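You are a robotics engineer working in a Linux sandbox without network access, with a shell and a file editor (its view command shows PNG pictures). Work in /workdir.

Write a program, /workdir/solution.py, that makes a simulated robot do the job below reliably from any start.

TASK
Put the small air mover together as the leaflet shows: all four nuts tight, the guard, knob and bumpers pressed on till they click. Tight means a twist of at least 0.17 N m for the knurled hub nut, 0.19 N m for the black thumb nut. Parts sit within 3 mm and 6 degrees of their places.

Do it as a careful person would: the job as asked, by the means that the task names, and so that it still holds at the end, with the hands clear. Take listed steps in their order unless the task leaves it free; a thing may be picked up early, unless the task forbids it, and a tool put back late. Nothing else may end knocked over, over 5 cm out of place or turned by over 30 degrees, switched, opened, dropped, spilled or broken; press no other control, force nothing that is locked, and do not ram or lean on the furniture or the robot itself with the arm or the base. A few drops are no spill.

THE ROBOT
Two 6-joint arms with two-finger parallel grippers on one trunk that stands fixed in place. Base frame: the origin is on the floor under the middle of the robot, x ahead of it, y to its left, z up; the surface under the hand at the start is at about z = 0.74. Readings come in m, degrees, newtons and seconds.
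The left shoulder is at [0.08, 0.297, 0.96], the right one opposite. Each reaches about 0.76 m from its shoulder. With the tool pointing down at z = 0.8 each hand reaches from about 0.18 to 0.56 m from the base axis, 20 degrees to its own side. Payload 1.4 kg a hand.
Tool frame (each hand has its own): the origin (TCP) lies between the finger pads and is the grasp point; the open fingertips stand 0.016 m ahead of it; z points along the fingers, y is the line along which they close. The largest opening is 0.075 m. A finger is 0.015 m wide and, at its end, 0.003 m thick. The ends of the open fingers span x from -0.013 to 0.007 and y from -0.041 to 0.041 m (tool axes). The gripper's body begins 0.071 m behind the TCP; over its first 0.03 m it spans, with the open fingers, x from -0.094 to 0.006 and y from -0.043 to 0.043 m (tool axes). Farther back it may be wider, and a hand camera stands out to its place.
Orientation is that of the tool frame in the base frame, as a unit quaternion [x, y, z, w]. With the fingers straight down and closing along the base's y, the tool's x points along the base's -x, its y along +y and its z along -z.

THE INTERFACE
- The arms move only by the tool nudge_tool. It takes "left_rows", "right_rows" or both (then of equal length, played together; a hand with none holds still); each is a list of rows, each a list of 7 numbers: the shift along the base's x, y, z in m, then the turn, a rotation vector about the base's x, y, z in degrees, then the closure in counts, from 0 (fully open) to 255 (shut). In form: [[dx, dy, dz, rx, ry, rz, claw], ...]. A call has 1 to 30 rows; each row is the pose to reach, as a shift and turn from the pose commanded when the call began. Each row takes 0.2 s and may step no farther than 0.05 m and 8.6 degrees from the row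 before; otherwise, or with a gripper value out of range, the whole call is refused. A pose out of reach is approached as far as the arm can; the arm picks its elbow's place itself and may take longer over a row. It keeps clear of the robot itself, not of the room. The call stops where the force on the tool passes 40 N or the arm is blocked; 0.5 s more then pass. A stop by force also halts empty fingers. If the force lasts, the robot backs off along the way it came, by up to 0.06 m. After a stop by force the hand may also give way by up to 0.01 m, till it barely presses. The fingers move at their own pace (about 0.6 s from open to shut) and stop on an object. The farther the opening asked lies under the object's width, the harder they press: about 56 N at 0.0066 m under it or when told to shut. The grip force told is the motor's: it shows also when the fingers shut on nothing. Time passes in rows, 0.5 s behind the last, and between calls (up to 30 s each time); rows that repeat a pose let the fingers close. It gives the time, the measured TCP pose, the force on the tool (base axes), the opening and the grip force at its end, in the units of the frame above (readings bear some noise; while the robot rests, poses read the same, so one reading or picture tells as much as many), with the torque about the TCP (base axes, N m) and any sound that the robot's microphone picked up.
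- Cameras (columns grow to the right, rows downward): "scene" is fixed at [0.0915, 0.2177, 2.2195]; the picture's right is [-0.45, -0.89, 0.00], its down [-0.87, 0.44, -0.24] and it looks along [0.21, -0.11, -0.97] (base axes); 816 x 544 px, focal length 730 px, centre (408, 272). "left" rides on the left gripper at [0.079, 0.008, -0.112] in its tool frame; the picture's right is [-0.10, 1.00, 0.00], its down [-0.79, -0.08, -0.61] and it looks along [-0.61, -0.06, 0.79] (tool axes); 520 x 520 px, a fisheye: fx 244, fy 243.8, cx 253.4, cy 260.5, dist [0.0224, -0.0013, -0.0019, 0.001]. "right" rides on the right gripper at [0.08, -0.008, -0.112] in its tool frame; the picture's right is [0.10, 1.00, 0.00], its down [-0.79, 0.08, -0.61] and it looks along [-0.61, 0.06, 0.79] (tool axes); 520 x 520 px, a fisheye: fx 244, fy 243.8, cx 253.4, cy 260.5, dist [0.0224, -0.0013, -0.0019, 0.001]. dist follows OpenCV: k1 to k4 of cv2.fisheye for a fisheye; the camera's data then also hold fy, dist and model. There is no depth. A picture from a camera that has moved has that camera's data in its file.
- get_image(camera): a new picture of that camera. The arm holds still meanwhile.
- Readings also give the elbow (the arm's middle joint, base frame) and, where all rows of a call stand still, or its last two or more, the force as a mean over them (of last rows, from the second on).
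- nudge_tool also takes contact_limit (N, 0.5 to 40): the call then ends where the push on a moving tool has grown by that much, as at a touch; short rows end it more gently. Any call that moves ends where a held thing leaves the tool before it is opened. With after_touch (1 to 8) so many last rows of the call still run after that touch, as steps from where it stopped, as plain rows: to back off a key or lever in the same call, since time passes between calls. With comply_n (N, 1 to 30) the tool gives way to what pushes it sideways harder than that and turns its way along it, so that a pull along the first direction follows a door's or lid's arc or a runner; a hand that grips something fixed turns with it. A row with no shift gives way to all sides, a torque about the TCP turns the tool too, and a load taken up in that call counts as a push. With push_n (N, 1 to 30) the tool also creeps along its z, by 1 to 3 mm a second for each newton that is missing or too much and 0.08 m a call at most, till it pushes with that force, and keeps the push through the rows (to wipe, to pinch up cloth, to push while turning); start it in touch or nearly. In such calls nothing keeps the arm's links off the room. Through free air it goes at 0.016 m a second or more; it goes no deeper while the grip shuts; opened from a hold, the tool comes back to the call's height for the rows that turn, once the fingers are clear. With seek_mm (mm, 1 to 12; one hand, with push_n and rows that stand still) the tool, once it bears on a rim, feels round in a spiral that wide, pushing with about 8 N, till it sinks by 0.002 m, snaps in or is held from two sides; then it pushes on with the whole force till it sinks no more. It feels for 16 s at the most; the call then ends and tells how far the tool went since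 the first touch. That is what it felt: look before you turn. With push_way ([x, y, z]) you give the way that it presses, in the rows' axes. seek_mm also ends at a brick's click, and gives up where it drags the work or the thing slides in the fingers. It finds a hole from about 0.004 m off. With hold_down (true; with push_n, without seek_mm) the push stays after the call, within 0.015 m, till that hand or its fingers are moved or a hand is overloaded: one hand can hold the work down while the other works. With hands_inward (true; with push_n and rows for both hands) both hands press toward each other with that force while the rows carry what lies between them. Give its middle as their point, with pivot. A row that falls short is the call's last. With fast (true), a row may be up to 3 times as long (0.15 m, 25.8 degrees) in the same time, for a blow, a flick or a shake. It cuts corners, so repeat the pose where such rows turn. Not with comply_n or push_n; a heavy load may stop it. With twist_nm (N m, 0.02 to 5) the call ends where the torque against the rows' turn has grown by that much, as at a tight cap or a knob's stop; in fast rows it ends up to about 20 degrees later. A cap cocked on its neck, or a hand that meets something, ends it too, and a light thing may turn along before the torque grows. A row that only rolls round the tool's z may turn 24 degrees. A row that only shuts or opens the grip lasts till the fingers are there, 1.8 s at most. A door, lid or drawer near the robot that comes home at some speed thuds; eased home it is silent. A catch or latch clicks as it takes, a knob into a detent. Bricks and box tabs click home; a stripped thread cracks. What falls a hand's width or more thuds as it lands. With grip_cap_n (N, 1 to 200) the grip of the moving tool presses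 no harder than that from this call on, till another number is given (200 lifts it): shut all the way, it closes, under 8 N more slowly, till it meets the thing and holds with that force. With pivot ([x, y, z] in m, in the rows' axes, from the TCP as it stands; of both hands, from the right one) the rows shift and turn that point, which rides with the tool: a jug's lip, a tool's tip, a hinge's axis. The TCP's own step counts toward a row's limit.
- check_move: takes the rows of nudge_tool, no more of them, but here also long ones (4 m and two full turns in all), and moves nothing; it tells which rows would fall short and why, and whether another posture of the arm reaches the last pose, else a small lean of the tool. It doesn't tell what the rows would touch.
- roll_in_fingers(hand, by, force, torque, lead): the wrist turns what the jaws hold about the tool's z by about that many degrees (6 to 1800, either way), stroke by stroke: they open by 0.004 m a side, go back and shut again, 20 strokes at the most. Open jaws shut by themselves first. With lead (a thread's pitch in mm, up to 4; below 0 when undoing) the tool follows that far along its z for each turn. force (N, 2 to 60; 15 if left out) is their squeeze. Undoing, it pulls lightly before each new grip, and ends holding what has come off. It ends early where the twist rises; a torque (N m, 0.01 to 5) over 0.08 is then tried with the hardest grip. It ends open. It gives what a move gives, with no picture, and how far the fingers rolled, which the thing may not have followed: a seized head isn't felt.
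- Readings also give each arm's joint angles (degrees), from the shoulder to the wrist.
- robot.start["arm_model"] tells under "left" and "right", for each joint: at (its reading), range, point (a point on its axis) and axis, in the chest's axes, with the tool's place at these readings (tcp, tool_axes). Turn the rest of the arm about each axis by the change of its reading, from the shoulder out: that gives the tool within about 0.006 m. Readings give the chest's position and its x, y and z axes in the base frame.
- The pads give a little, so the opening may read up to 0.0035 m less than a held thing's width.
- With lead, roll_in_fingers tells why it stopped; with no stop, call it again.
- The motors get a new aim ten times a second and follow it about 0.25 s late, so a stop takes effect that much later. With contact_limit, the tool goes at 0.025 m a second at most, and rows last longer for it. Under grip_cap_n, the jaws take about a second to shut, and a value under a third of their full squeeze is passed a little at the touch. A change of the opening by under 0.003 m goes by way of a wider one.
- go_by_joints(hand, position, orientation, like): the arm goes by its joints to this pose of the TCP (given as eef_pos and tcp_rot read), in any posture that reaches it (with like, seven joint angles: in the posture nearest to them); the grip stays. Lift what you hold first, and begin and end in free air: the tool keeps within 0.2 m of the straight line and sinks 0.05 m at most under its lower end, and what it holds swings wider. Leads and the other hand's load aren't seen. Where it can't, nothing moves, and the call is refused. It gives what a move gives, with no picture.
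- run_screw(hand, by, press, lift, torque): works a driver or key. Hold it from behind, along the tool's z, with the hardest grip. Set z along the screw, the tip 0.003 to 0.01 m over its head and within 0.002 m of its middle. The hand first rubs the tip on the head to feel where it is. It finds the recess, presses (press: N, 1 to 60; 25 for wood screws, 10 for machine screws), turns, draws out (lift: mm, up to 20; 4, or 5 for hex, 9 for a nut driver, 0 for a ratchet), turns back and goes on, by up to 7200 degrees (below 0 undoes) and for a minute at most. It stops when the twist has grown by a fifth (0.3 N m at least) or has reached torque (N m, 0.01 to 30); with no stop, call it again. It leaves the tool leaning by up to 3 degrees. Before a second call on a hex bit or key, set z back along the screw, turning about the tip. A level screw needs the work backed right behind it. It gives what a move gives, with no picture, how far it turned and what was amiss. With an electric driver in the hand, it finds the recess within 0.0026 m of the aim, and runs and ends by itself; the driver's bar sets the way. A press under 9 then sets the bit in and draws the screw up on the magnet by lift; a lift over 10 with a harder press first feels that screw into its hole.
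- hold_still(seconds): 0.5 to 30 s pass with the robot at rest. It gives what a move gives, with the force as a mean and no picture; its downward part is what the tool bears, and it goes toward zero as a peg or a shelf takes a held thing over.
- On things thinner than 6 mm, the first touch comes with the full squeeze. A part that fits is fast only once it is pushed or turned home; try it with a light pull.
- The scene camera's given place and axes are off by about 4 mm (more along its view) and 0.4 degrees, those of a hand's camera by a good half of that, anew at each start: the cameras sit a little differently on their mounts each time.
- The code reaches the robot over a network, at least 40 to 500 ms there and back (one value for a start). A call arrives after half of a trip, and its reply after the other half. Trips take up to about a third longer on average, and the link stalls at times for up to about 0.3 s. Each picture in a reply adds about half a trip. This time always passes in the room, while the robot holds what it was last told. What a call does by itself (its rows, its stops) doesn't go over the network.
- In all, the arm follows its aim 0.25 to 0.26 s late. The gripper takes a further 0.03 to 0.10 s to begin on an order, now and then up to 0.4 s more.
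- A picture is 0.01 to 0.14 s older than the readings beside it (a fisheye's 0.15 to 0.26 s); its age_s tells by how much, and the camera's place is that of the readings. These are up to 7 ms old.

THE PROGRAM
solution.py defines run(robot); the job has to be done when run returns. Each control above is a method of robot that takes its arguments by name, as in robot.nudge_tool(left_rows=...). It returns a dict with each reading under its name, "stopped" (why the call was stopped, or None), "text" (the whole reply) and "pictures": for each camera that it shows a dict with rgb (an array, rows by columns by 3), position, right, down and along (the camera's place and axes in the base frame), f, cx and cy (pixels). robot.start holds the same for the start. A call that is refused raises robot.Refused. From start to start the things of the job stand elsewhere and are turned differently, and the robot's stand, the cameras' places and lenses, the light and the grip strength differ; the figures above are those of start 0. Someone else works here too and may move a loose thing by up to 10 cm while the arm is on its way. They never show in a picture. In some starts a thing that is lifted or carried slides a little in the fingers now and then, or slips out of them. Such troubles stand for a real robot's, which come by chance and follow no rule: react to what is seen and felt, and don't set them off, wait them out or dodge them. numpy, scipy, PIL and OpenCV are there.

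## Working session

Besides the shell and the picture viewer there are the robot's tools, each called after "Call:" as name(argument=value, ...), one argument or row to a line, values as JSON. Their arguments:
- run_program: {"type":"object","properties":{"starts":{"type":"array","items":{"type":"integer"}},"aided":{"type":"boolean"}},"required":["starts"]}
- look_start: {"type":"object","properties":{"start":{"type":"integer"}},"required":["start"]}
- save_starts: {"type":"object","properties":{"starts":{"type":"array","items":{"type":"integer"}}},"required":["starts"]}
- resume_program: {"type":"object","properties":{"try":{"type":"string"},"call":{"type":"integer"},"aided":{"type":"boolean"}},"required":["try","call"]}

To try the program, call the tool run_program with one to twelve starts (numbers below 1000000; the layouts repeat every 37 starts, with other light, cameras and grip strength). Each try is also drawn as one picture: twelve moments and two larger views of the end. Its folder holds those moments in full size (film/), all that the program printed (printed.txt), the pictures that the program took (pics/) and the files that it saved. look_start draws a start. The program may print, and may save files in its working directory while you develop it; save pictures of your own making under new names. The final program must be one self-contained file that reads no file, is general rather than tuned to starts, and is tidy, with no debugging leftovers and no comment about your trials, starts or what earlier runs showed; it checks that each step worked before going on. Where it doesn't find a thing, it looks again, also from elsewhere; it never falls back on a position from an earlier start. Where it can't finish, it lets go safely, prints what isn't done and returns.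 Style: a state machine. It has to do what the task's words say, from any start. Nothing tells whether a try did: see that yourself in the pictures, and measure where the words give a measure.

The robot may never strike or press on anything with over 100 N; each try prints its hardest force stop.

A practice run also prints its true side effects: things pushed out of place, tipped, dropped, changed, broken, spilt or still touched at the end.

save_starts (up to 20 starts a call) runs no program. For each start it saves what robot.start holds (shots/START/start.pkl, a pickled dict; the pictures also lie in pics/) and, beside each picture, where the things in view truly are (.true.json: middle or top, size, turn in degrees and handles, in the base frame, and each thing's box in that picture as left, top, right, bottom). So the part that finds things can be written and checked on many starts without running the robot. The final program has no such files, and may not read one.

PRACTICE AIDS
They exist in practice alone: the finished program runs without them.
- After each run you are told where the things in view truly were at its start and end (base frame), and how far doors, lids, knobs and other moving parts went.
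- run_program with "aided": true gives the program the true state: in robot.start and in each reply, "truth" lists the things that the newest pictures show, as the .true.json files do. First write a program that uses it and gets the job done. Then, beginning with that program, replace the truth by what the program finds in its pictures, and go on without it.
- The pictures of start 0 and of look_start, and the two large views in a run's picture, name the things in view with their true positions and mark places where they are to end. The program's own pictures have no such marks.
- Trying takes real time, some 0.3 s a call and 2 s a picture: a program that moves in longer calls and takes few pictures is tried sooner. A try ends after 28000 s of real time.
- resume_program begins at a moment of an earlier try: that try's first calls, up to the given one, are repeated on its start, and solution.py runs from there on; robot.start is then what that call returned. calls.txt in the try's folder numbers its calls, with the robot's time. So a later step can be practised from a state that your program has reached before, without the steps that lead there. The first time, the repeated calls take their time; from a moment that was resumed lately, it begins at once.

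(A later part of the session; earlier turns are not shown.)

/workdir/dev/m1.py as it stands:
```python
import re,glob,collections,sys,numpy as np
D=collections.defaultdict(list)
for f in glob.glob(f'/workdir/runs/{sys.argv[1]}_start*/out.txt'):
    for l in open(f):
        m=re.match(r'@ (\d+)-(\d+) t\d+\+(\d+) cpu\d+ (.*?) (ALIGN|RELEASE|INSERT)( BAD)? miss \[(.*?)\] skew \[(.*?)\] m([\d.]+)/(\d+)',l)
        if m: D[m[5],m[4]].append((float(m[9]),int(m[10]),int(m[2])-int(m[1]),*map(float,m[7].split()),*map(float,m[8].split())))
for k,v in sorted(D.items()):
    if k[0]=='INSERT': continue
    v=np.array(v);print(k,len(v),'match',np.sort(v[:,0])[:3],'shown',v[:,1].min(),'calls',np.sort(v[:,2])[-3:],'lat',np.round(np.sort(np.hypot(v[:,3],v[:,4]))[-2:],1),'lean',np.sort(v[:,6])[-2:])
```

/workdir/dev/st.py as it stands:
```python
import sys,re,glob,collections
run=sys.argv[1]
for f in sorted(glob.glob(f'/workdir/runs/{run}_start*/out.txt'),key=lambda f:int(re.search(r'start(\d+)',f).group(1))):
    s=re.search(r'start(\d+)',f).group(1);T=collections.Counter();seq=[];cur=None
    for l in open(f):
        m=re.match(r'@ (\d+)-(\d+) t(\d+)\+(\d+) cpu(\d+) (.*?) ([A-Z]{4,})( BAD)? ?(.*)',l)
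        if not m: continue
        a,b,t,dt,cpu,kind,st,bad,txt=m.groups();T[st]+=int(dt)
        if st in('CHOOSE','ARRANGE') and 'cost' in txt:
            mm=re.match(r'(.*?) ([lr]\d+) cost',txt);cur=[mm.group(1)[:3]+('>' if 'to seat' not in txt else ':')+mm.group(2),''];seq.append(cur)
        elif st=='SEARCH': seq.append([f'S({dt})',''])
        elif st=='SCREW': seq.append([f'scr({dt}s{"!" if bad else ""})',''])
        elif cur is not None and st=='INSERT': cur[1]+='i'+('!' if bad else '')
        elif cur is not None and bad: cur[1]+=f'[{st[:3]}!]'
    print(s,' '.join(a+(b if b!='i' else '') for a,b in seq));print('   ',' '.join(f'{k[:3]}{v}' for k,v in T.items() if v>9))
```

Call:
run_program(
  starts=[4,5,7,9,11,14,16,17,13,0,3,6],
  aided=true,
)

```text
start 4: the program ran to its end; ended at 1683 s after 763 calls; force stops 0; side effects: none; picture: runs/018_start4/film.png
truly, at the start (base frame, m): lower fan shell middle [0.401, -0.073, 0.792], turned -90.0 degrees; rubber motor mount middle [0.378, 0.286, 0.747], turned 150.0 degrees; rubber motor mount middle [0.307, 0.245, 0.747], turned -116.0 degrees; rubber motor mount middle [0.267, 0.267, 0.747], turned -102.0 degrees; fan motor middle [0.356, -0.27, 0.771], turned -94.0 degrees; white impeller middle [0.591, -0.276, 0.754], turned -88.0 degrees; green capacitor middle [0.34, -0.412, 0.763], turned -167.0 degrees; snout grille middle [0.535, -0.435, 0.784], turned -90.0 degrees; upper fan shell middle [0.581, 0.244, 0.771], turned -157.0 degrees; knurled hub nut middle [0.49, -0.319, 0.747], turned -119.0 degrees; inlet guard middle [0.463, -0.567, 0.753], turned 136.0 degrees; yellow speed knob middle [0.242, 0.019, 0.749], turned -49.0 degrees; black thumb nut middle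 [0.385, 0.169, 0.748], turned 119.0 degrees; black thumb nut middle [0.303, 0.367, 0.748], turned -140.0 degrees; black thumb nut middle [0.563, 0.04, 0.748], turned -166.0 degrees; rubber bumper middle [0.302, 0.073, 0.749], turned -6.0 degrees
truly, at the end (base frame, m): lower fan shell middle [0.398, -0.035, 0.792], turned -73.0 degrees; fan motor middle [0.424, -0.004, 0.792], turned -74.0 degrees; white impeller middle [0.414, -0.007, 0.803], turned -55.0 degrees; green capacitor middle [0.31, -0.062, 0.779], turned -120.0 degrees; snout grille middle [0.503, -0.111, 0.786], turned -73.0 degrees; upper fan shell middle [0.412, -0.03, 0.815], turned -73.0 degrees; knurled hub nut middle [0.414, -0.006, 0.819], turned 133.0 degrees; inlet guard middle [0.414, -0.006, 0.853], turned -151.0 degrees; yellow speed knob middle [0.324, -0.107, 0.783], turned -68.0 degrees; black thumb nut middle [0.47, 0.079, 0.839], turned 170.0 degrees; black thumb nut middle [0.312, -0.001, 0.839], turned 98.0 degrees; black thumb nut middle [0.435, -0.106, 0.839], turned 176.0 degrees; rubber bumper middle [0.487, -0.009, 0.841], turned -134.0 degrees; rubber bumper middle [0.381, 0.06, 0.841], turned -93.0 degrees; rubber bumper middle [0.374, -0.067, 0.841], turned 158.0 degrees
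The air mover is assembled.
@ 762-763 t1676+7 cpu0 guard FINISH 
END calls 763 real 4024 cpu 249

start 5: the program ran to its end; ended at 1355 s after 718 calls; force stops 0; side effects: none; picture: runs/018_start5/film.png
truly, at the start (base frame, m): lower fan shell middle [0.401, -0.023, 0.792], turned -90.0 degrees; rubber motor mount middle [0.467, 0.482, 0.747], turned -13.0 degrees; rubber motor mount middle [0.315, 0.123, 0.747], turned 64.0 degrees; rubber motor mount middle [0.357, 0.467, 0.747], turned -64.0 degrees; fan motor middle [0.327, -0.222, 0.771], turned -52.0 degrees; white impeller middle [0.537, -0.223, 0.754], turned -85.0 degrees; green capacitor middle [0.402, -0.501, 0.763], turned -47.0 degrees; snout grille middle [0.535, -0.385, 0.784], turned -90.0 degrees; upper fan shell middle [0.476, 0.287, 0.771], turned -90.0 degrees; knurled hub nut middle [0.253, -0.125, 0.747], turned -106.0 degrees; inlet guard middle [0.41, -0.401, 0.753], turned -95.0 degrees; yellow speed knob middle [0.304, 0.333, 0.749], turned -45.0 degrees; black thumb nut middle [0.416, 0.136, 0.748], turned 155.0 degrees; black thumb nut middle [0.588, 0.011, 0.748], turned 70.0 degrees; black thumb nut middle [0.582, 0.133, 0.748], turned -5.0 degrees; rubber bumper middle [0.383, 0.531, 0.749], turned 103.0 degrees
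truly, at the end (base frame, m): lower fan shell middle [0.401, -0.022, 0.792], turned -90.0 degrees; white impeller middle [0.425, 0.001, 0.803], turned -71.0 degrees; green capacitor middle [0.309, -0.022, 0.779], turned -7.0 degrees; snout grille middle [0.479, -0.125, 0.786], turned -89.0 degrees; upper fan shell middle [0.415, -0.023, 0.815], turned -90.0 degrees; knurled hub nut middle [0.425, 0.001, 0.819], turned -104.0 degrees; inlet guard middle [0.424, 0.0, 0.853], turned -33.0 degrees; yellow speed knob middle [0.309, -0.07, 0.783], turned -90.0 degrees; black thumb nut middle [0.329, 0.035, 0.839], turned 32.0 degrees; black thumb nut middle [0.416, -0.101, 0.839], turned 61.0 degrees; black thumb nut middle [0.502, 0.067, 0.839], turned -27.0 degrees; rubber bumper middle [0.411, 0.072, 0.841], turned -18.0 degrees; rubber bumper middle [0.615, 0.253, 0.749], turned -11.0 degrees; rubber bumper middle [0.493, -0.025, 0.841], turned 80.0 degrees
The air mover is assembled.
@ 717-718 t1349+6 cpu0 guard FINISH 
END calls 718 real 3430 cpu 250

start 7: the program ran to its end; ended at 1294 s after 681 calls; force stops 0; side effects: none; picture: runs/018_start7/film.png
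truly, at the start (base frame, m): lower fan shell middle [0.49, -0.087, 0.792], turned -94.0 degrees; rubber motor mount middle [0.327, 0.16, 0.747], turned 9.0 degrees; rubber motor mount middle [0.288, 0.238, 0.747], turned -62.0 degrees; rubber motor mount middle [0.509, 0.083, 0.747], turned 162.0 degrees; fan motor middle [0.404, -0.29, 0.771], turned 76.0 degrees; white impeller middle [0.576, -0.316, 0.754], turned 125.0 degrees; green capacitor middle [0.304, -0.468, 0.763], turned -86.0 degrees; snout grille middle [0.585, -0.435, 0.784], turned -90.0 degrees; upper fan shell middle [0.539, 0.358, 0.771], turned -73.0 degrees; knurled hub nut middle [0.301, -0.179, 0.747], turned 85.0 degrees; inlet guard middle [0.391, -0.437, 0.753], turned -89.0 degrees; yellow speed knob middle [0.439, 0.103, 0.749], turned -160.0 degrees; black thumb nut middle [0.304, 0.291, 0.748], turned -38.0 degrees; black thumb nut middle [0.586, 0.083, 0.748], turned 133.0 degrees; black thumb nut middle [0.485, 0.164, 0.748], turned 137.0 degrees; rubber bumper middle [0.372, 0.232, 0.749], turned -92.0 degrees
truly, at the end (base frame, m): lower fan shell middle [0.41, -0.04, 0.792], turned -77.0 degrees; fan motor middle [0.421, -0.005, 0.792], turned 42.0 degrees; white impeller middle [0.428, -0.013, 0.803], turned 161.0 degrees; green capacitor middle [0.32, -0.059, 0.779], turned -33.0 degrees; snout grille middle [0.509, -0.124, 0.786], turned -77.0 degrees; upper fan shell middle [0.425, -0.037, 0.815], turned -77.0 degrees; knurled hub nut middle [0.428, -0.013, 0.819], turned 74.0 degrees; inlet guard middle [0.429, -0.014, 0.853], turned -32.0 degrees; yellow speed knob middle [0.331, -0.106, 0.783], turned -73.0 degrees; black thumb nut middle [0.327, 0.0, 0.839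], turned -108.0 degrees; black thumb nut middle [0.442, -0.114, 0.839], turned 81.0 degrees; black thumb nut middle [0.49, 0.068, 0.839], turned -13.0 degrees; rubber bumper middle [0.4, 0.054, 0.841], turned -139.0 degrees; rubber bumper middle [0.384, -0.072, 0.841], turned -164.0 degrees; rubber bumper middle [0.501, -0.023, 0.841], turned 80.0 degrees
The air mover is assembled.
@ 680-681 t1288+6 cpu0 guard FINISH 
END calls 681 real 3196 cpu 233

start 9: the program ran to its end; ended at 1228 s after 765 calls; force stops 0; side effects: wa grille is still touched; picture: runs/018_start9/film.png
truly, at the start (base frame, m): lower fan shell middle [0.478, -0.022, 0.792], turned -90.0 degrees; rubber motor mount middle [0.344, 0.374, 0.747], turned -18.0 degrees; rubber motor mount middle [0.416, 0.131, 0.747], turned 55.0 degrees; rubber motor mount middle [0.36, 0.53, 0.747], turned 110.0 degrees; fan motor middle [0.47, -0.215, 0.771], turned 104.0 degrees; white impeller middle [0.648, -0.257, 0.754], turned -82.0 degrees; green capacitor middle [0.577, -0.425, 0.763], turned 43.0 degrees; snout grille middle [0.635, -0.385, 0.784], turned -90.0 degrees; upper fan shell middle [0.643, 0.343, 0.771], turned -86.0 degrees; knurled hub nut middle [0.528, -0.325, 0.747], turned 96.0 degrees; inlet guard middle [0.419, -0.459, 0.753], turned -122.0 degrees; yellow speed knob middle [0.707, 0.117, 0.749], turned -86.0 degrees; black thumb nut middle [0.46, 0.556, 0.748], turned -139.0 degrees; black thumb nut middle [0.535, 0.164, 0.748], turned -64.0 degrees; black thumb nut middle [0.63, 0.072, 0.748], turned -12.0 degrees; rubber bumper middle [0.389, 0.179, 0.749], turned 78.0 degrees
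truly, at the end (base frame, m): lower fan shell middle [0.438, -0.026, 0.792], turned -60.0 degrees; fan motor middle [0.447, -0.005, 0.792], turned 178.0 degrees; white impeller middle [0.448, 0.006, 0.803], turned -21.0 degrees; green capacitor middle [0.357, -0.07, 0.779], turned 99.0 degrees; snout grille middle [0.273, -0.481, 0.936], turned -129.0 degrees; upper fan shell middle [0.643, 0.343, 0.771], turned -86.0 degrees; knurled hub nut middle [0.448, 0.006, 0.819], turned 76.0 degrees; inlet guard middle [0.419, -0.459, 0.753], turned -122.0 degrees; yellow speed knob middle [0.381, -0.112, 0.783], turned -61.0 degrees; black thumb nut middle [0.46, 0.556, 0.748], turned -139.0 degrees; black thumb nut middle [0.63, 0.072, 0.748], turned -12.0 degrees; rubber bumper middle [0.399, 0.264, 0.749], turned -127.0 degrees; rubber bumper middle [0.366, 0.33, 0.749], turned -175.0 degrees
  #765 t1228 r 18r [-287.42 -392.53   97.51] 69d c255.0  -> [ 275.7 -478.4  969.6] F[ 2.7 -0.9  1.4] Mz0.03 g3.7/58  
Not done: grille, upper, nut, nut, nut, bumper, bumper, bumper, guard
END calls 765 real 3206 cpu 341

start 11: the program ran to its end; ended at 1382 s after 728 calls; force stops 0; side effects: none; picture: runs/018_start11/film.png
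truly, at the start (base frame, m): lower fan shell middle [0.421, -0.086, 0.792], turned -87.0 degrees; rubber motor mount middle [0.385, 0.353, 0.747], turned -44.0 degrees; rubber motor mount middle [0.243, 0.414, 0.747], turned -84.0 degrees; rubber motor mount middle [0.479, 0.094, 0.747], turned 65.0 degrees; fan motor middle [0.355, -0.283, 0.771], turned 76.0 degrees; white impeller middle [0.518, -0.302, 0.754], turned 84.0 degrees; green capacitor middle [0.251, -0.415, 0.763], turned -12.0 degrees; snout grille middle [0.535, -0.435, 0.784], turned -90.0 degrees; upper fan shell middle [0.661, 0.313, 0.771], turned 95.0 degrees; knurled hub nut middle [0.409, -0.407, 0.747], turned 136.0 degrees; inlet guard middle [0.365, -0.552, 0.753], turned 53.0 degrees; yellow speed knob middle [0.289, 0.359, 0.749], turned 1.0 degrees; black thumb nut middle [0.486, 0.183, 0.748], turned -95.0 degrees; black thumb nut middle [0.287, 0.075, 0.748], turned 82.0 degrees; black thumb nut middle [0.249, -0.069, 0.748], turned -179.0 degrees; rubber bumper middle [0.426, 0.415, 0.749], turned -83.0 degrees
truly, at the end (base frame, m): lower fan shell middle [0.38, -0.042, 0.792], turned -58.0 degrees; fan motor middle [0.379, -0.005, 0.792], turned 61.0 degrees; white impeller middle [0.388, -0.01, 0.803], turned 140.0 degrees; green capacitor middle [0.302, -0.091, 0.779], turned 85.0 degrees; snout grille middle [0.501, -0.089, 0.786], turned -58.0 degrees; upper fan shell middle [0.393, -0.035, 0.815], turned -58.0 degrees; knurled hub nut middle [0.388, -0.011, 0.819], turned 104.0 degrees; inlet guard middle [0.389, -0.011, 0.853], turned 136.0 degrees; yellow speed knob middle [0.327, -0.132, 0.783], turned -56.0 degrees; black thumb nut middle [0.42, 0.087, 0.839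], turned -116.0 degrees; black thumb nut middle [0.289, -0.032, 0.839], turned -26.0 degrees; black thumb nut middle [0.435, -0.101, 0.839], turned 123.0 degrees; rubber bumper middle [0.366, -0.08, 0.841], turned 163.0 degrees; rubber bumper middle [0.34, 0.043, 0.841], turned -158.0 degrees; rubber bumper middle [0.46, 0.004, 0.841], turned 92.0 degrees
The air mover is assembled.
@ 727-728 t1377+6 cpu0 guard FINISH 
END calls 728 real 3432 cpu 249

start 14: the program ran to its end; ended at 813 s after 417 calls; force stops 0; side effects: wa grille is still touched; picture: runs/018_start14/film.png
truly, at the start (base frame, m): lower fan shell middle [0.442, -0.11, 0.792], turned -90.0 degrees; rubber motor mount middle [0.435, 0.14, 0.747], turned 144.0 degrees; rubber motor mount middle [0.676, -0.042, 0.747], turned 154.0 degrees; rubber motor mount middle [0.3, 0.385, 0.747], turned -143.0 degrees; fan motor middle [0.371, -0.315, 0.771], turned 118.0 degrees; white impeller middle [0.651, -0.306, 0.754], turned -174.0 degrees; green capacitor middle [0.324, -0.408, 0.763], turned 155.0 degrees; snout grille middle [0.585, -0.485, 0.784], turned -90.0 degrees; upper fan shell middle [0.677, 0.263, 0.771], turned -163.0 degrees; knurled hub nut middle [0.461, -0.263, 0.747], turned -164.0 degrees; inlet guard middle [0.468, -0.571, 0.753], turned -170.0 degrees; yellow speed knob middle [0.338, 0.202, 0.749], turned 106.0 degrees; black thumb nut middle [0.295, -0.202, 0.748], turned 175.0 degrees; black thumb nut middle [0.616, -0.105, 0.748], turned -103.0 degrees; black thumb nut middle [0.351, 0.064, 0.748], turned 86.0 degrees; rubber bumper middle [0.317, 0.292, 0.749], turned -117.0 degrees
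truly, at the end (base frame, m): lower fan shell middle [0.398, -0.047, 0.792], turned -76.0 degrees; rubber motor mount middle [0.386, 0.011, 0.754], turned 146.0 degrees; fan motor middle [0.412, -0.029, 0.792], turned 163.0 degrees; white impeller middle [0.415, -0.02, 0.803], turned -135.0 degrees; green capacitor middle [0.308, -0.069, 0.779], turned -151.0 degrees; snout grille middle [0.275, -0.47, 0.942], turned -129.0 degrees; upper fan shell middle [0.677, 0.263, 0.771], turned -163.0 degrees; knurled hub nut middle [0.416, -0.019, 0.819], turned -152.0 degrees; inlet guard middle [0.468, -0.571, 0.753], turned -170.0 degrees; yellow speed knob middle [0.32, -0.116, 0.783], turned -77.0 degrees; black thumb nut middle [0.295, -0.202, 0.748], turned 175.0 degrees; black thumb nut middle [0.616, -0.105, 0.748], turned -103.0 degrees; black thumb nut middle [0.318, 0.108, 0.748], turned 73.0 degrees; rubber bumper middle [0.62, 0.02, 0.749], turned -106.0 degrees; rubber bumper middle [0.603, -0.052, 0.749], turned 34.0 degrees
  #417 t813 r 16r [-225.25 -351.59   57.53] 55d c255.0  -> [ 267.3 -471.4  974.1] F[0.  0.2 1.3] Mz-0.04 g4.1/60  
Not done: grille, upper, nut, nut, nut, bumper, bumper, bumper, guard
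END calls 417 real 1657 cpu 149

start 16: the program ran to its end; ended at 837 s after 506 calls; force stops 0; side effects: wa grille is still touched; picture: runs/018_start16/film.png
truly, at the start (base frame, m): lower fan shell middle [0.518, -0.012, 0.792], turned 4.0 degrees; rubber motor mount middle [0.294, 0.093, 0.747], turned 179.0 degrees; rubber motor mount middle [0.48, 0.23, 0.747], turned -129.0 degrees; rubber motor mount middle [0.435, 0.372, 0.747], turned -110.0 degrees; fan motor middle [0.377, -0.292, 0.771], turned 118.0 degrees; white impeller middle [0.566, -0.233, 0.754], turned -71.0 degrees; green capacitor middle [0.68, -0.39, 0.763], turned -130.0 degrees; snout grille middle [0.585, -0.385, 0.784], turned -90.0 degrees; upper fan shell middle [0.661, 0.4, 0.771], turned 132.0 degrees; knurled hub nut middle [0.329, -0.189, 0.747], turned -87.0 degrees; inlet guard middle [0.469, -0.439, 0.753], turned -18.0 degrees; yellow speed knob middle [0.538, 0.151, 0.749], turned 119.0 degrees; black thumb nut middle [0.37, 0.259, 0.748], turned -173.0 degrees; black thumb nut middle [0.315, -0.063, 0.748], turned -115.0 degrees; black thumb nut middle [0.357, 0.14, 0.748], turned -3.0 degrees; rubber bumper middle [0.419, 0.144, 0.749], turned -90.0 degrees
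truly, at the end (base frame, m): lower fan shell middle [0.399, -0.039, 0.792], turned -56.0 degrees; fan motor middle [0.407, -0.017, 0.792], turned -177.0 degrees; white impeller middle [0.407, -0.007, 0.803], turned -28.0 degrees; green capacitor middle [0.323, -0.089, 0.779], turned -71.0 degrees; snout grille middle [0.28, -0.483, 0.946], turned -130.0 degrees; upper fan shell middle [0.661, 0.4, 0.771], turned 132.0 degrees; knurled hub nut middle [0.407, -0.007, 0.819], turned -112.0 degrees; inlet guard middle [0.469, -0.439, 0.753], turned -18.0 degrees; yellow speed knob middle [0.349, -0.129, 0.783], turned -56.0 degrees; black thumb nut middle [0.37, 0.259, 0.748], turned -173.0 degrees; black thumb nut middle [0.319, -0.249, 0.748], turned -136.0 degrees; rubber bumper middle [0.713, 0.198, 0.749], turned 170.0 degrees; rubber bumper middle [0.319, 0.207, 0.749], turned 138.0 degrees
  #506 t837 r 18r [-251.45 -398.53   58.49] 74d c255.0  -> [ 254.6 -482.7  998.9] F[ 0.9 -2.7  1.8] Mz0.02 g3.7/54  
Not done: grille, upper, nut, nut, nut, bumper, bumper, bumper, guard
END calls 506 real 1833 cpu 193

start 17: the program ran to its end; ended at 1694 s after 850 calls; force stops 0; side effects: none; picture: runs/018_start17/film.png
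truly, at the start (base frame, m): lower fan shell middle [0.521, 0.031, 0.792], turned -89.0 degrees; rubber motor mount middle [0.43, 0.527, 0.747], turned 3.0 degrees; rubber motor mount middle [0.396, 0.396, 0.747], turned -25.0 degrees; rubber motor mount middle [0.441, 0.566, 0.747], turned -91.0 degrees; fan motor middle [0.412, -0.251, 0.771], turned -135.0 degrees; white impeller middle [0.646, -0.206, 0.754], turned 121.0 degrees; green capacitor middle [0.525, -0.304, 0.763], turned 81.0 degrees; snout grille middle [0.635, -0.335, 0.784], turned -90.0 degrees; upper fan shell middle [0.631, 0.355, 0.771], turned 83.0 degrees; knurled hub nut middle [0.357, -0.042, 0.747], turned 167.0 degrees; inlet guard middle [0.503, -0.399, 0.753], turned -177.0 degrees; yellow speed knob middle [0.482, 0.33, 0.749], turned -67.0 degrees; black thumb nut middle [0.617, 0.194, 0.748], turned 89.0 degrees; black thumb nut middle [0.477, 0.382, 0.748], turned 106.0 degrees; black thumb nut middle [0.333, 0.344, 0.748], turned 33.0 degrees; rubber bumper middle [0.481, 0.188, 0.749], turned 9.0 degrees
truly, at the end (base frame, m): lower fan shell middle [0.426, 0.004, 0.792], turned -56.0 degrees; fan motor middle [0.442, 0.042, 0.792], turned -57.0 degrees; white impeller middle [0.433, 0.037, 0.803], turned 133.0 degrees; green capacitor middle [0.35, -0.046, 0.779], turned 141.0 degrees; snout grille middle [0.549, -0.037, 0.786], turned -55.0 degrees; upper fan shell middle [0.438, 0.014, 0.815], turned -56.0 degrees; knurled hub nut middle [0.433, 0.037, 0.819], turned 168.0 degrees; inlet guard middle [0.433, 0.037, 0.853], turned -118.0 degrees; yellow speed knob middle [0.377, -0.087, 0.783], turned -55.0 degrees; black thumb nut middle [0.483, -0.052, 0.839],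 turned 40.0 degrees; black thumb nut middle [0.335, 0.012, 0.839], turned -2.0 degrees; black thumb nut middle [0.461, 0.135, 0.839], turned -62.0 degrees; rubber bumper middle [0.504, 0.055, 0.841], turned 107.0 degrees; rubber bumper middle [0.382, 0.09, 0.841], turned 178.0 degrees; rubber bumper middle [0.413, -0.033, 0.841], turned -31.0 degrees
The air mover is assembled.
@ 849-850 t1687+7 cpu0 guard FINISH 
END calls 850 real 4387 cpu 282

start 13: the program ran to its end; ended at 194 s after 104 calls; force stops 0; side effects: none; picture: runs/018_start13/film.png
truly, at the start (base frame, m): lower fan shell middle [0.482, -0.138, 0.792], turned -89.0 degrees; rubber motor mount middle [0.438, 0.041, 0.747], turned 60.0 degrees; rubber motor mount middle [0.383, 0.295, 0.747], turned 87.0 degrees; fan motor middle [0.409, -0.335, 0.771], turned -20.0 degrees; white impeller middle [0.639, -0.37, 0.754], turned -81.0 degrees; green capacitor middle [0.565, -0.56, 0.763], turned 161.0 degrees; snout grille middle [0.635, -0.485, 0.784], turned -90.0 degrees; upper fan shell middle [0.576, 0.187, 0.771], turned -90.0 degrees; knurled hub nut middle [0.4, -0.446, 0.747], turned -121.0 degrees; inlet guard middle [0.495, -0.472, 0.753], turned -90.0 degrees; yellow speed knob middle [0.422, 0.172, 0.749], turned -66.0 degrees; black thumb nut middle [0.434, 0.234, 0.748], turned 99.0 degrees; black thumb nut middle [0.41, 0.349, 0.748], turned 56.0 degrees; black thumb nut middle [0.669, -0.033, 0.748], turned 6.0 degrees; rubber bumper middle [0.381, 0.04, 0.749], turned -69.0 degrees; rubber bumper middle [0.542, 0.044, 0.749], turned -60.0 degrees
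truly, at the end (base frame, m): lower fan shell middle [0.482, -0.138, 0.792], turned -89.0 degrees; rubber motor mount middle [0.621, 0.354, 0.747], turned -104.0 degrees; rubber motor mount middle [0.425, 0.091, 0.747], turned 49.0 degrees; rubber motor mount middle [0.383, 0.295, 0.747], turned 87.0 degrees; fan motor middle [0.409, -0.335, 0.771], turned -20.0 degrees; white impeller middle [0.639, -0.37, 0.754], turned -81.0 degrees; green capacitor middle [0.565, -0.56, 0.763], turned 161.0 degrees; snout grille middle [0.635, -0.485, 0.784], turned -90.0 degrees; upper fan shell middle [0.576, 0.187, 0.771], turned -90.0 degrees; knurled hub nut middle [0.4, -0.446, 0.747], turned -121.0 degrees; inlet guard middle [0.495, -0.472, 0.753], turned -90.0 degrees; yellow speed knob middle [0.422, 0.172, 0.749], turned -66.0 degrees; black thumb nut middle [0.434, 0.234, 0.748], turned 99.0 degrees; black thumb nut middle [0.41, 0.349, 0.748], turned 56.0 degrees; black thumb nut middle [0.669, -0.033, 0.748], turned 6.0 degrees; rubber bumper middle [0.381, 0.04, 0.749], turned -69.0 degrees
Not done: mount, mount, mount, motor, impeller, hub nut, knob, capacitor, grille, upper, nut, nut, nut, bumper, bumper, bumper, guard
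@ 103-104 t187+7 cpu0 mount FINISH 
END calls 104 real 424 cpu 66

start 0: the program ran to its end; ended at 1493 s after 801 calls; force stops 0; side effects: none; picture: runs/018_start0/film.png
truly, at the start (base frame, m): lower fan shell middle [0.451, 0.027, 0.792], turned -90.0 degrees; rubber motor mount middle [0.372, 0.235, 0.747], turned 97.0 degrees; rubber motor mount middle [0.33, 0.488, 0.747], turned 113.0 degrees; rubber motor mount middle [0.426, 0.234, 0.747], turned 141.0 degrees; fan motor middle [0.379, -0.174, 0.771], turned -73.0 degrees; white impeller middle [0.569, -0.191, 0.754], turned 30.0 degrees; green capacitor middle [0.732, -0.371, 0.763], turned 116.0 degrees; snout grille middle [0.585, -0.335, 0.784], turned -90.0 degrees; upper fan shell middle [0.572, 0.329, 0.771], turned -85.0 degrees; knurled hub nut middle [0.319, -0.267, 0.747], turned 5.0 degrees; inlet guard middle [0.386, -0.419, 0.753], turned 92.0 degrees; yellow speed knob middle [0.619, 0.111, 0.749], turned 24.0 degrees; black thumb nut middle [0.417, 0.49, 0.748], turned -3.0 degrees; black thumb nut middle [0.362, 0.179, 0.748], turned -93.0 degrees; black thumb nut middle [0.297, 0.062, 0.748], turned -55.0 degrees; rubber bumper middle [0.328, 0.359, 0.749], turned 121.0 degrees
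truly, at the end (base frame, m): lower fan shell middle [0.401, -0.025, 0.792], turned -75.0 degrees; fan motor middle [0.428, 0.006, 0.792], turned -76.0 degrees; white impeller middle [0.418, 0.003, 0.803], turned 59.0 degrees; green capacitor middle [0.312, -0.049, 0.779], turned 112.0 degrees; snout grille middle [0.503, -0.105, 0.786], turned -75.0 degrees; upper fan shell middle [0.416, -0.02, 0.815], turned -75.0 degrees; knurled hub nut middle [0.418, 0.003, 0.819], turned -14.0 degrees; inlet guard middle [0.418, 0.004, 0.853], turned 152.0 degrees; yellow speed knob middle [0.325, -0.095, 0.783], turned -76.0 degrees; black thumb nut middle [0.316, 0.011, 0.839], turned -118.0 degrees; black thumb nut middle [0.476, 0.087, 0.839], turned -110.0 degrees; black thumb nut middle [0.436, -0.097, 0.839], turned 165.0 degrees; rubber bumper middle [0.387, 0.07, 0.841], turned 36.0 degrees; rubber bumper middle [0.491, -0.002, 0.841], turned 32.0 degrees; rubber bumper middle [0.377, -0.056, 0.841], turned -155.0 degrees
The air mover is assembled.
@ 800-801 t1487+6 cpu0 guard FINISH 
END calls 801 real 3777 cpu 264

start 3: the program ran to its end; ended at 1465 s after 787 calls; force stops 0; side effects: none; picture: runs/018_start3/film.png
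truly, at the start (base frame, m): lower fan shell middle [0.533, -0.123, 0.792], turned 88.0 degrees; rubber motor mount middle [0.54, 0.242, 0.747], turned 80.0 degrees; rubber motor mount middle [0.363, -0.094, 0.747], turned -58.0 degrees; rubber motor mount middle [0.301, -0.057, 0.747], turned -155.0 degrees; fan motor middle [0.325, -0.522, 0.771], turned -55.0 degrees; white impeller middle [0.431, -0.33, 0.754], turned 86.0 degrees; green capacitor middle [0.318, -0.391, 0.763], turned -68.0 degrees; snout grille middle [0.585, -0.485, 0.784], turned -90.0 degrees; upper fan shell middle [0.707, 0.205, 0.771], turned -3.0 degrees; knurled hub nut middle [0.318, -0.323, 0.747], turned -12.0 degrees; inlet guard middle [0.492, -0.568, 0.753], turned 81.0 degrees; yellow speed knob middle [0.372, -0.173, 0.749], turned -139.0 degrees; black thumb nut middle [0.446, 0.271, 0.748], turned 121.0 degrees; black thumb nut middle [0.351, 0.028, 0.748], turned -84.0 degrees; black thumb nut middle [0.479, 0.093, 0.748], turned 58.0 degrees; rubber bumper middle [0.36, 0.096, 0.749], turned -7.0 degrees
truly, at the end (base frame, m): lower fan shell middle [0.404, -0.076, 0.792], turned -28.0 degrees; fan motor middle [0.4, -0.035, 0.792], turned -29.0 degrees; white impeller middle [0.395, -0.044, 0.803], turned 125.0 degrees; green capacitor middle [0.359, -0.157, 0.779], turned 9.0 degrees; snout grille middle [0.532, -0.056, 0.786], turned -28.0 degrees; upper fan shell middle [0.411, -0.062, 0.815], turned -29.0 degrees; knurled hub nut middle [0.395, -0.044, 0.819], turned -39.0 degrees; yellow speed knob middle [0.402, -0.179, 0.783], turned -29.0 degrees; black thumb nut middle [0.319, -0.112, 0.839], turned -1.0 degrees; black thumb nut middle [0.48, -0.1, 0.839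], turned 28.0 degrees; rubber bumper middle [0.45, 0.004, 0.841], turned -17.0 degrees; rubber bumper middle [0.326, -0.021, 0.841], turned -89.0 degrees; rubber bumper middle [0.41, -0.115, 0.841], turned 81.0 degrees
The air mover is assembled.
@ 786-787 t1459+6 cpu0 guard FINISH 
END calls 787 real 3572 cpu 259

start 6: the program ran to its end; ended at 1660 s after 878 calls; force stops 0; side effects: none; picture: runs/018_start6/film.png
truly, at the start (base frame, m): lower fan shell middle [0.544, -0.032, 0.792], turned -93.0 degrees; rubber motor mount middle [0.526, 0.438, 0.747], turned -19.0 degrees; rubber motor mount middle [0.65, 0.466, 0.747], turned 143.0 degrees; rubber motor mount middle [0.465, 0.512, 0.747], turned -80.0 degrees; fan motor middle [0.484, -0.245, 0.771], turned 8.0 degrees; white impeller middle [0.645, -0.254, 0.754], turned -110.0 degrees; green capacitor middle [0.401, -0.387, 0.763], turned -18.0 degrees; snout grille middle [0.685, -0.385, 0.784], turned -90.0 degrees; upper fan shell middle [0.62, 0.28, 0.771], turned -86.0 degrees; knurled hub nut middle [0.462, -0.362, 0.747], turned -149.0 degrees; inlet guard middle [0.562, -0.486, 0.753], turned 81.0 degrees; yellow speed knob middle [0.388, 0.067, 0.749], turned 54.0 degrees; black thumb nut middle [0.41, 0.41, 0.748], turned -56.0 degrees; black thumb nut middle [0.598, 0.124, 0.748], turned 30.0 degrees; black thumb nut middle [0.44, 0.137, 0.748], turned -113.0 degrees; rubber bumper middle [0.395, 0.281, 0.749], turned -163.0 degrees
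truly, at the end (base frame, m): lower fan shell middle [0.466, -0.063, 0.792], turned -47.0 degrees; white impeller middle [0.467, -0.03, 0.803], turned -55.0 degrees; green capacitor middle [0.399, -0.126, 0.779], turned 41.0 degrees; upper fan shell middle [0.477, -0.053, 0.815], turned -47.0 degrees; knurled hub nut middle [0.468, -0.031, 0.819], turned 127.0 degrees; inlet guard middle [0.468, -0.031, 0.853], turned 131.0 degrees; yellow speed knob middle [0.432, -0.161, 0.783], turned -47.0 degrees; black thumb nut middle [0.374, -0.071, 0.839], turned 120.0 degrees; black thumb nut middle [0.531, -0.11, 0.839], turned -75.0 degrees; black thumb nut middle [0.479, 0.071, 0.839], turned 168.0 degrees; rubber bumper middle [0.494, 0.094, 0.749], turned 3.0 degrees; rubber bumper middle [0.409, 0.013, 0.841], turned -127.0 degrees; rubber bumper middle [0.535, -0.001, 0.841], turned -76.0 degrees
The air mover is assembled.
@ 877-878 t1654+6 cpu0 guard FINISH 
END calls 878 real 4304 cpu 279
```

```bash
cd /workdir/dev; python st.py 018 | cut -c1-900; python m1.py 018 | cut -c1-250
```

```text
0 low>l20 mou:l10 mou:l0 mou:l10iii mot:r10[CAR!] mot:r10 imp:r20 hub:r10iii scr(198s) kno:l30 cap>r52 cap:r10 gri:r20 upp:l20 nut:r0 scr(180s) nut:l10iii scr(134s) nut:l10 scr(148s) bum:l20 bum:l10 bum:l10iii gua:r10
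    SUR68 REA149 GRA131 DRA10 CAR73 ALI157 INS132 REL82 FEE23 SCR660
3 kno>r0 kno>r0 mou>r10 mou>l0 nut>l0 low>r20 mou:r10 mou:r0 mou:l20ii mot:r0 imp:r10[CAR!] imp:r10 hub:r10 scr(152s) kno:r0 cap:r10 gri:r30iii upp:l30 nut:l30 scr(150s) nut:l10 scr(143s) nut:l10 scr(175s) bum:l0 bum:r0 bum:l20 gua:r10
    SUR56 REA181 GRA142 CAR84 ALI144 INS99 REL89 DRA19 FEE20 SCR620
4 low>r20 mou:l10iii mou:l0iii mou:l10 mot:r10 imp:r20 hub:r10iiii scr(194s!) scr(36s) kno:r10 kno:l20 cap:r0 gri:r10 upp:l20 nut:l30 scr(172s) nut:l10iiii!ii scr(145s) nut:l10 scr(169s) bum:r20 bum:l10 bum:l10 gua:r10
    SUR65 REA165 GRA145 DRA10 CAR79 ALI186 INS168 REL96 FEE33 SCR716
5 mou:l20 mou:l10 mou:l10 mou:l10 mot:r10 imp:r10 hub:l10 scr(140s) kno:l10 cap:r0 gri:r10 upp:l20 nut>l38 nut:r10 scr(137s) nut:l20iii scr(166s) nut:l0 scr(150s) bum:r20 bum:l10i[CHO!][CHO!][CHO!][CHO!][CHO!][CHO!][CHO!][CHO!] gua:r10
    SUR88 REA131 GRA105 CAR65 ALI121 INS84 REL82 FEE22 SCR593 REC53
6 low>r30 mou:l20 mou:l10 mou:l30ii mot:r10 imp:r30 hub:r10iiii!iiii!i hub:r10 scr(156s) kno:r10 cap:r10 gri:r38 upp:l20 nut:l38 scr(203s) nut:l20 scr(148s) nut:l20 scr(252s) bum:l30[CAR!] bum:l30iii bum:l10i[CHO!][CHO!][CHO!][CHO!][CHO!][CHO!][CHO!][CHO!] gua:r20
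    SUR61 REA129 GRA118 DRA12 CAR79 ALI157 INS145 REL84 FEE34 REC62 SCR759
7 low>r20 mou:l0 mou:l0 mou:l10 mot:r10iiii!i imp:r20 hub:r10 scr(134s) kno:l30 cap:r0 gri:r20 upp:l20 nut:l30 scr(144s) nut:l10 scr(142s) nut:l0 scr(148s) bum:r20 bum:l10 bum:l10 gua:r10
    SUR63 REA151 GRA109 DRA10 CAR71 ALI122 INS94 REL74 FEE21 SCR568
9 low>l20 mou:l20 mou:l10 mou:l20 mot:r10[ALI!]i imp:r30 hub:r20iiii!ii scr(143s) kno>l52 kno>l52 kno:r0 cap:r20 gri:r30iiii!iiii!iiii!iiii!iiii!iiii!iiii!iiii!iiii!
    SUR78 REA79 GRA67 DRA10 CAR57 ALI336 INS350 REL42 REC39 FEE10 SCR143
11 low>r20 mou:l10 mou:l0ii mou:l10 mot:r10 imp:r10 hub:r10 scr(161s) kno:l10 cap:r0 gri:r20 upp>l30 upp:l20 nut:r30 scr(140s) nut:l10 scr(142s) nut:r0 scr(144s) bum:r30 bum:l10 bum:l10iii gua:r10
    SUR54 REA171 GRA123 DRA10 CAR70 ALI143 INS116 REL81 FEE23 SCR587
13 mou>l10 nut>r52[GRA!] nut>r52[GRA!] nut>r52[GRA!] nut>r52[GRA!] nut>r52[GRA!] nut>r52[GRA!] nut>r52[GRA!] nut>r52[GRA!] nut>r52[GRA!]
    SUR51 REA62 GRA24 REC39
14 nut>l0 low>r20 mou:l10 mou>r52 mou:r10 mou:l10 mot:r10 imp:r30 hub:r10 scr(154s) kno:l0 cap:r0 gri:r20iiii!iiii![CAR!][CAR!][CAR!][CAR!][CAR!][CAR!][CAR!]
    SUR64 REA113 GRA93 CAR46 ALI126 INS112 REL56 DRA10 SCR154 REC26
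16 nut>r0 bum>l10 low>r20 mou:l10 mou:l10i!i!i mou:l10 mou:l10iii mot:r10 imp:r10 hub:r10 scr(147s) kno:l20 cap>r38 cap:r10 gri:r20iiii!iiii!iiii![CAR!][CAR!][CAR!][CAR!][CAR!][CAR!]
    SUR58 REA97 GRA83 CAR50 ALI135 INS151 REL52 DRA13 REC35 SCR147
17 hub>r0 low>l20 mou:l10 mou:l10 mou:l10 mot:r20 imp:r30 hub:r20 scr(181s) kno:l20 cap:r10 gri:r30 upp:l20 nut:l30 scr(154s) nut:l10 scr(154s) nut:l10 scr(156s) bum:l30iiii!iiii!i bum:l20 bum:l20iiii!i bum:l20 gua:r20
    SUR57 REA154 GRA141 CAR84 ALI234 INS237 REL96 DRA11 FEE24 SCR645
('ALIGN', 'bumper') 41 match [0.53 0.53 0.54] shown 16.0 calls [ 7. 11. 12.] lat [4.  4.4] lean [1.55 2.01]
('ALIGN', 'capacitor') 13 match [0.6  0.64 0.65] shown 42.0 calls [ 7.  9. 11.] lat [1.5 1.7] lean [0.47 0.63]
('ALIGN', 'grille') 66 match [0.47 0.51 0.52] shown 29.0 calls [11. 11. 12.] lat [4.9 5.3] lean [0.92 1.13]
('ALIGN', 'guard') 8 match [0.5  0.55 0.55] shown 110.0 calls [ 7.  7. 11.] lat [1.2 1.3] lean [0.39 0.4 ]
('ALIGN', 'hub nut') 44 match [0.52 0.54 0.55] shown 25.0 calls [7. 7. 9.] lat [4.9 5.2] lean [1.32 1.37]
('ALIGN', 'impeller') 11 match [0.72 0.74 0.74] shown 180.0 calls [5. 5. 5.] lat [1.3 1.3] lean [0.34 0.91]
('ALIGN', 'knob') 12 match [0.47 0.56 0.62] shown 27.0 calls [ 7.  7. 11.] lat [1.4 2.5] lean [0.55 0.64]
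('ALIGN', 'motor') 16 match [0.71 0.74 0.74] shown 289.0 calls [11. 11. 11.] lat [5.1 5.2] lean [0.75 0.75]
('ALIGN', 'mount') 57 match [0.57 0.58 0.6 ] shown 21.0 calls [7. 9. 9.] lat [2.2 3. ] lean [0.6  0.75]
('ALIGN', 'nut') 59 match [0.59 0.61 0.61] shown 34.0 calls [ 7.  9. 11.] lat [4.4 4.7] lean [0.61 0.63]
('ALIGN', 'upper') 9 match [0.65 0.69 0.71] shown 340.0 calls [ 7.  7. 11.] lat [1.  1.2] lean [0.3  0.41]
('RELEASE', 'bumper') 23 match [0.74 0.78 0.8 ] shown 20.0 calls [4. 4. 4.] lat [1.8 2.6] lean [0.38 0.43]
('RELEASE', 'capacitor') 13 match [0.6  0.68 0.76] shown 79.0 calls [4. 4. 4.] lat [1.2 3.4] lean [0.28 0.33]
('RELEASE', 'grille') 8 match [0.69 0.69 0.69] shown 44.0 calls [4. 4. 4.] lat [1.3 1.3] lean [0.21 0.22]
('RELEASE', 'guard') 8 match [0.65 0.69 0.72] shown 87.0 calls [4. 4. 4.] lat [0.8 1.3] lean [0.28 0.31]
('RELEASE', 'hub nut') 12 match [0.59 0.64 0.69] shown 37.0 calls [4. 4. 4.] lat [1.7 2.1] lean [0.26 0.31]
('RELEASE', 'impeller') 11 match [0.77 0.82 0.82] shown 184.0 calls [4. 4. 4.] lat [1.6 1.8] lean [0.26 0.38]
('RELEASE', 'knob') 12 match [0.7  0.71 0.72] shown 34.0 calls [4. 4. 4.] lat [1.3 5.3] lean [0.22 0.41]
('RELEASE', 'motor') 11 match [0.73 0.74 0.75] shown 307.0 calls [4. 4. 4.] lat [1.4 2.7] lean [0.14 0.14]
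('RELEASE', 'mount') 44 match [0.79 0.8  0.8 ] shown 26.0 calls [4. 4. 4.] lat [2.6 5.4] lean [0.25 0.26]
('RELEASE', 'nut') 25 match [0.67 0.76 0.77] shown 43.0 calls [4. 4. 4.] lat [1.6 2.5] lean [0.57 0.61]
('RELEASE', 'upper') 9 match [0.74 0.75 0.77] shown 432.0 calls [4. 4. 4.] lat [1.1 1.3] lean [0.27 0.27]
```

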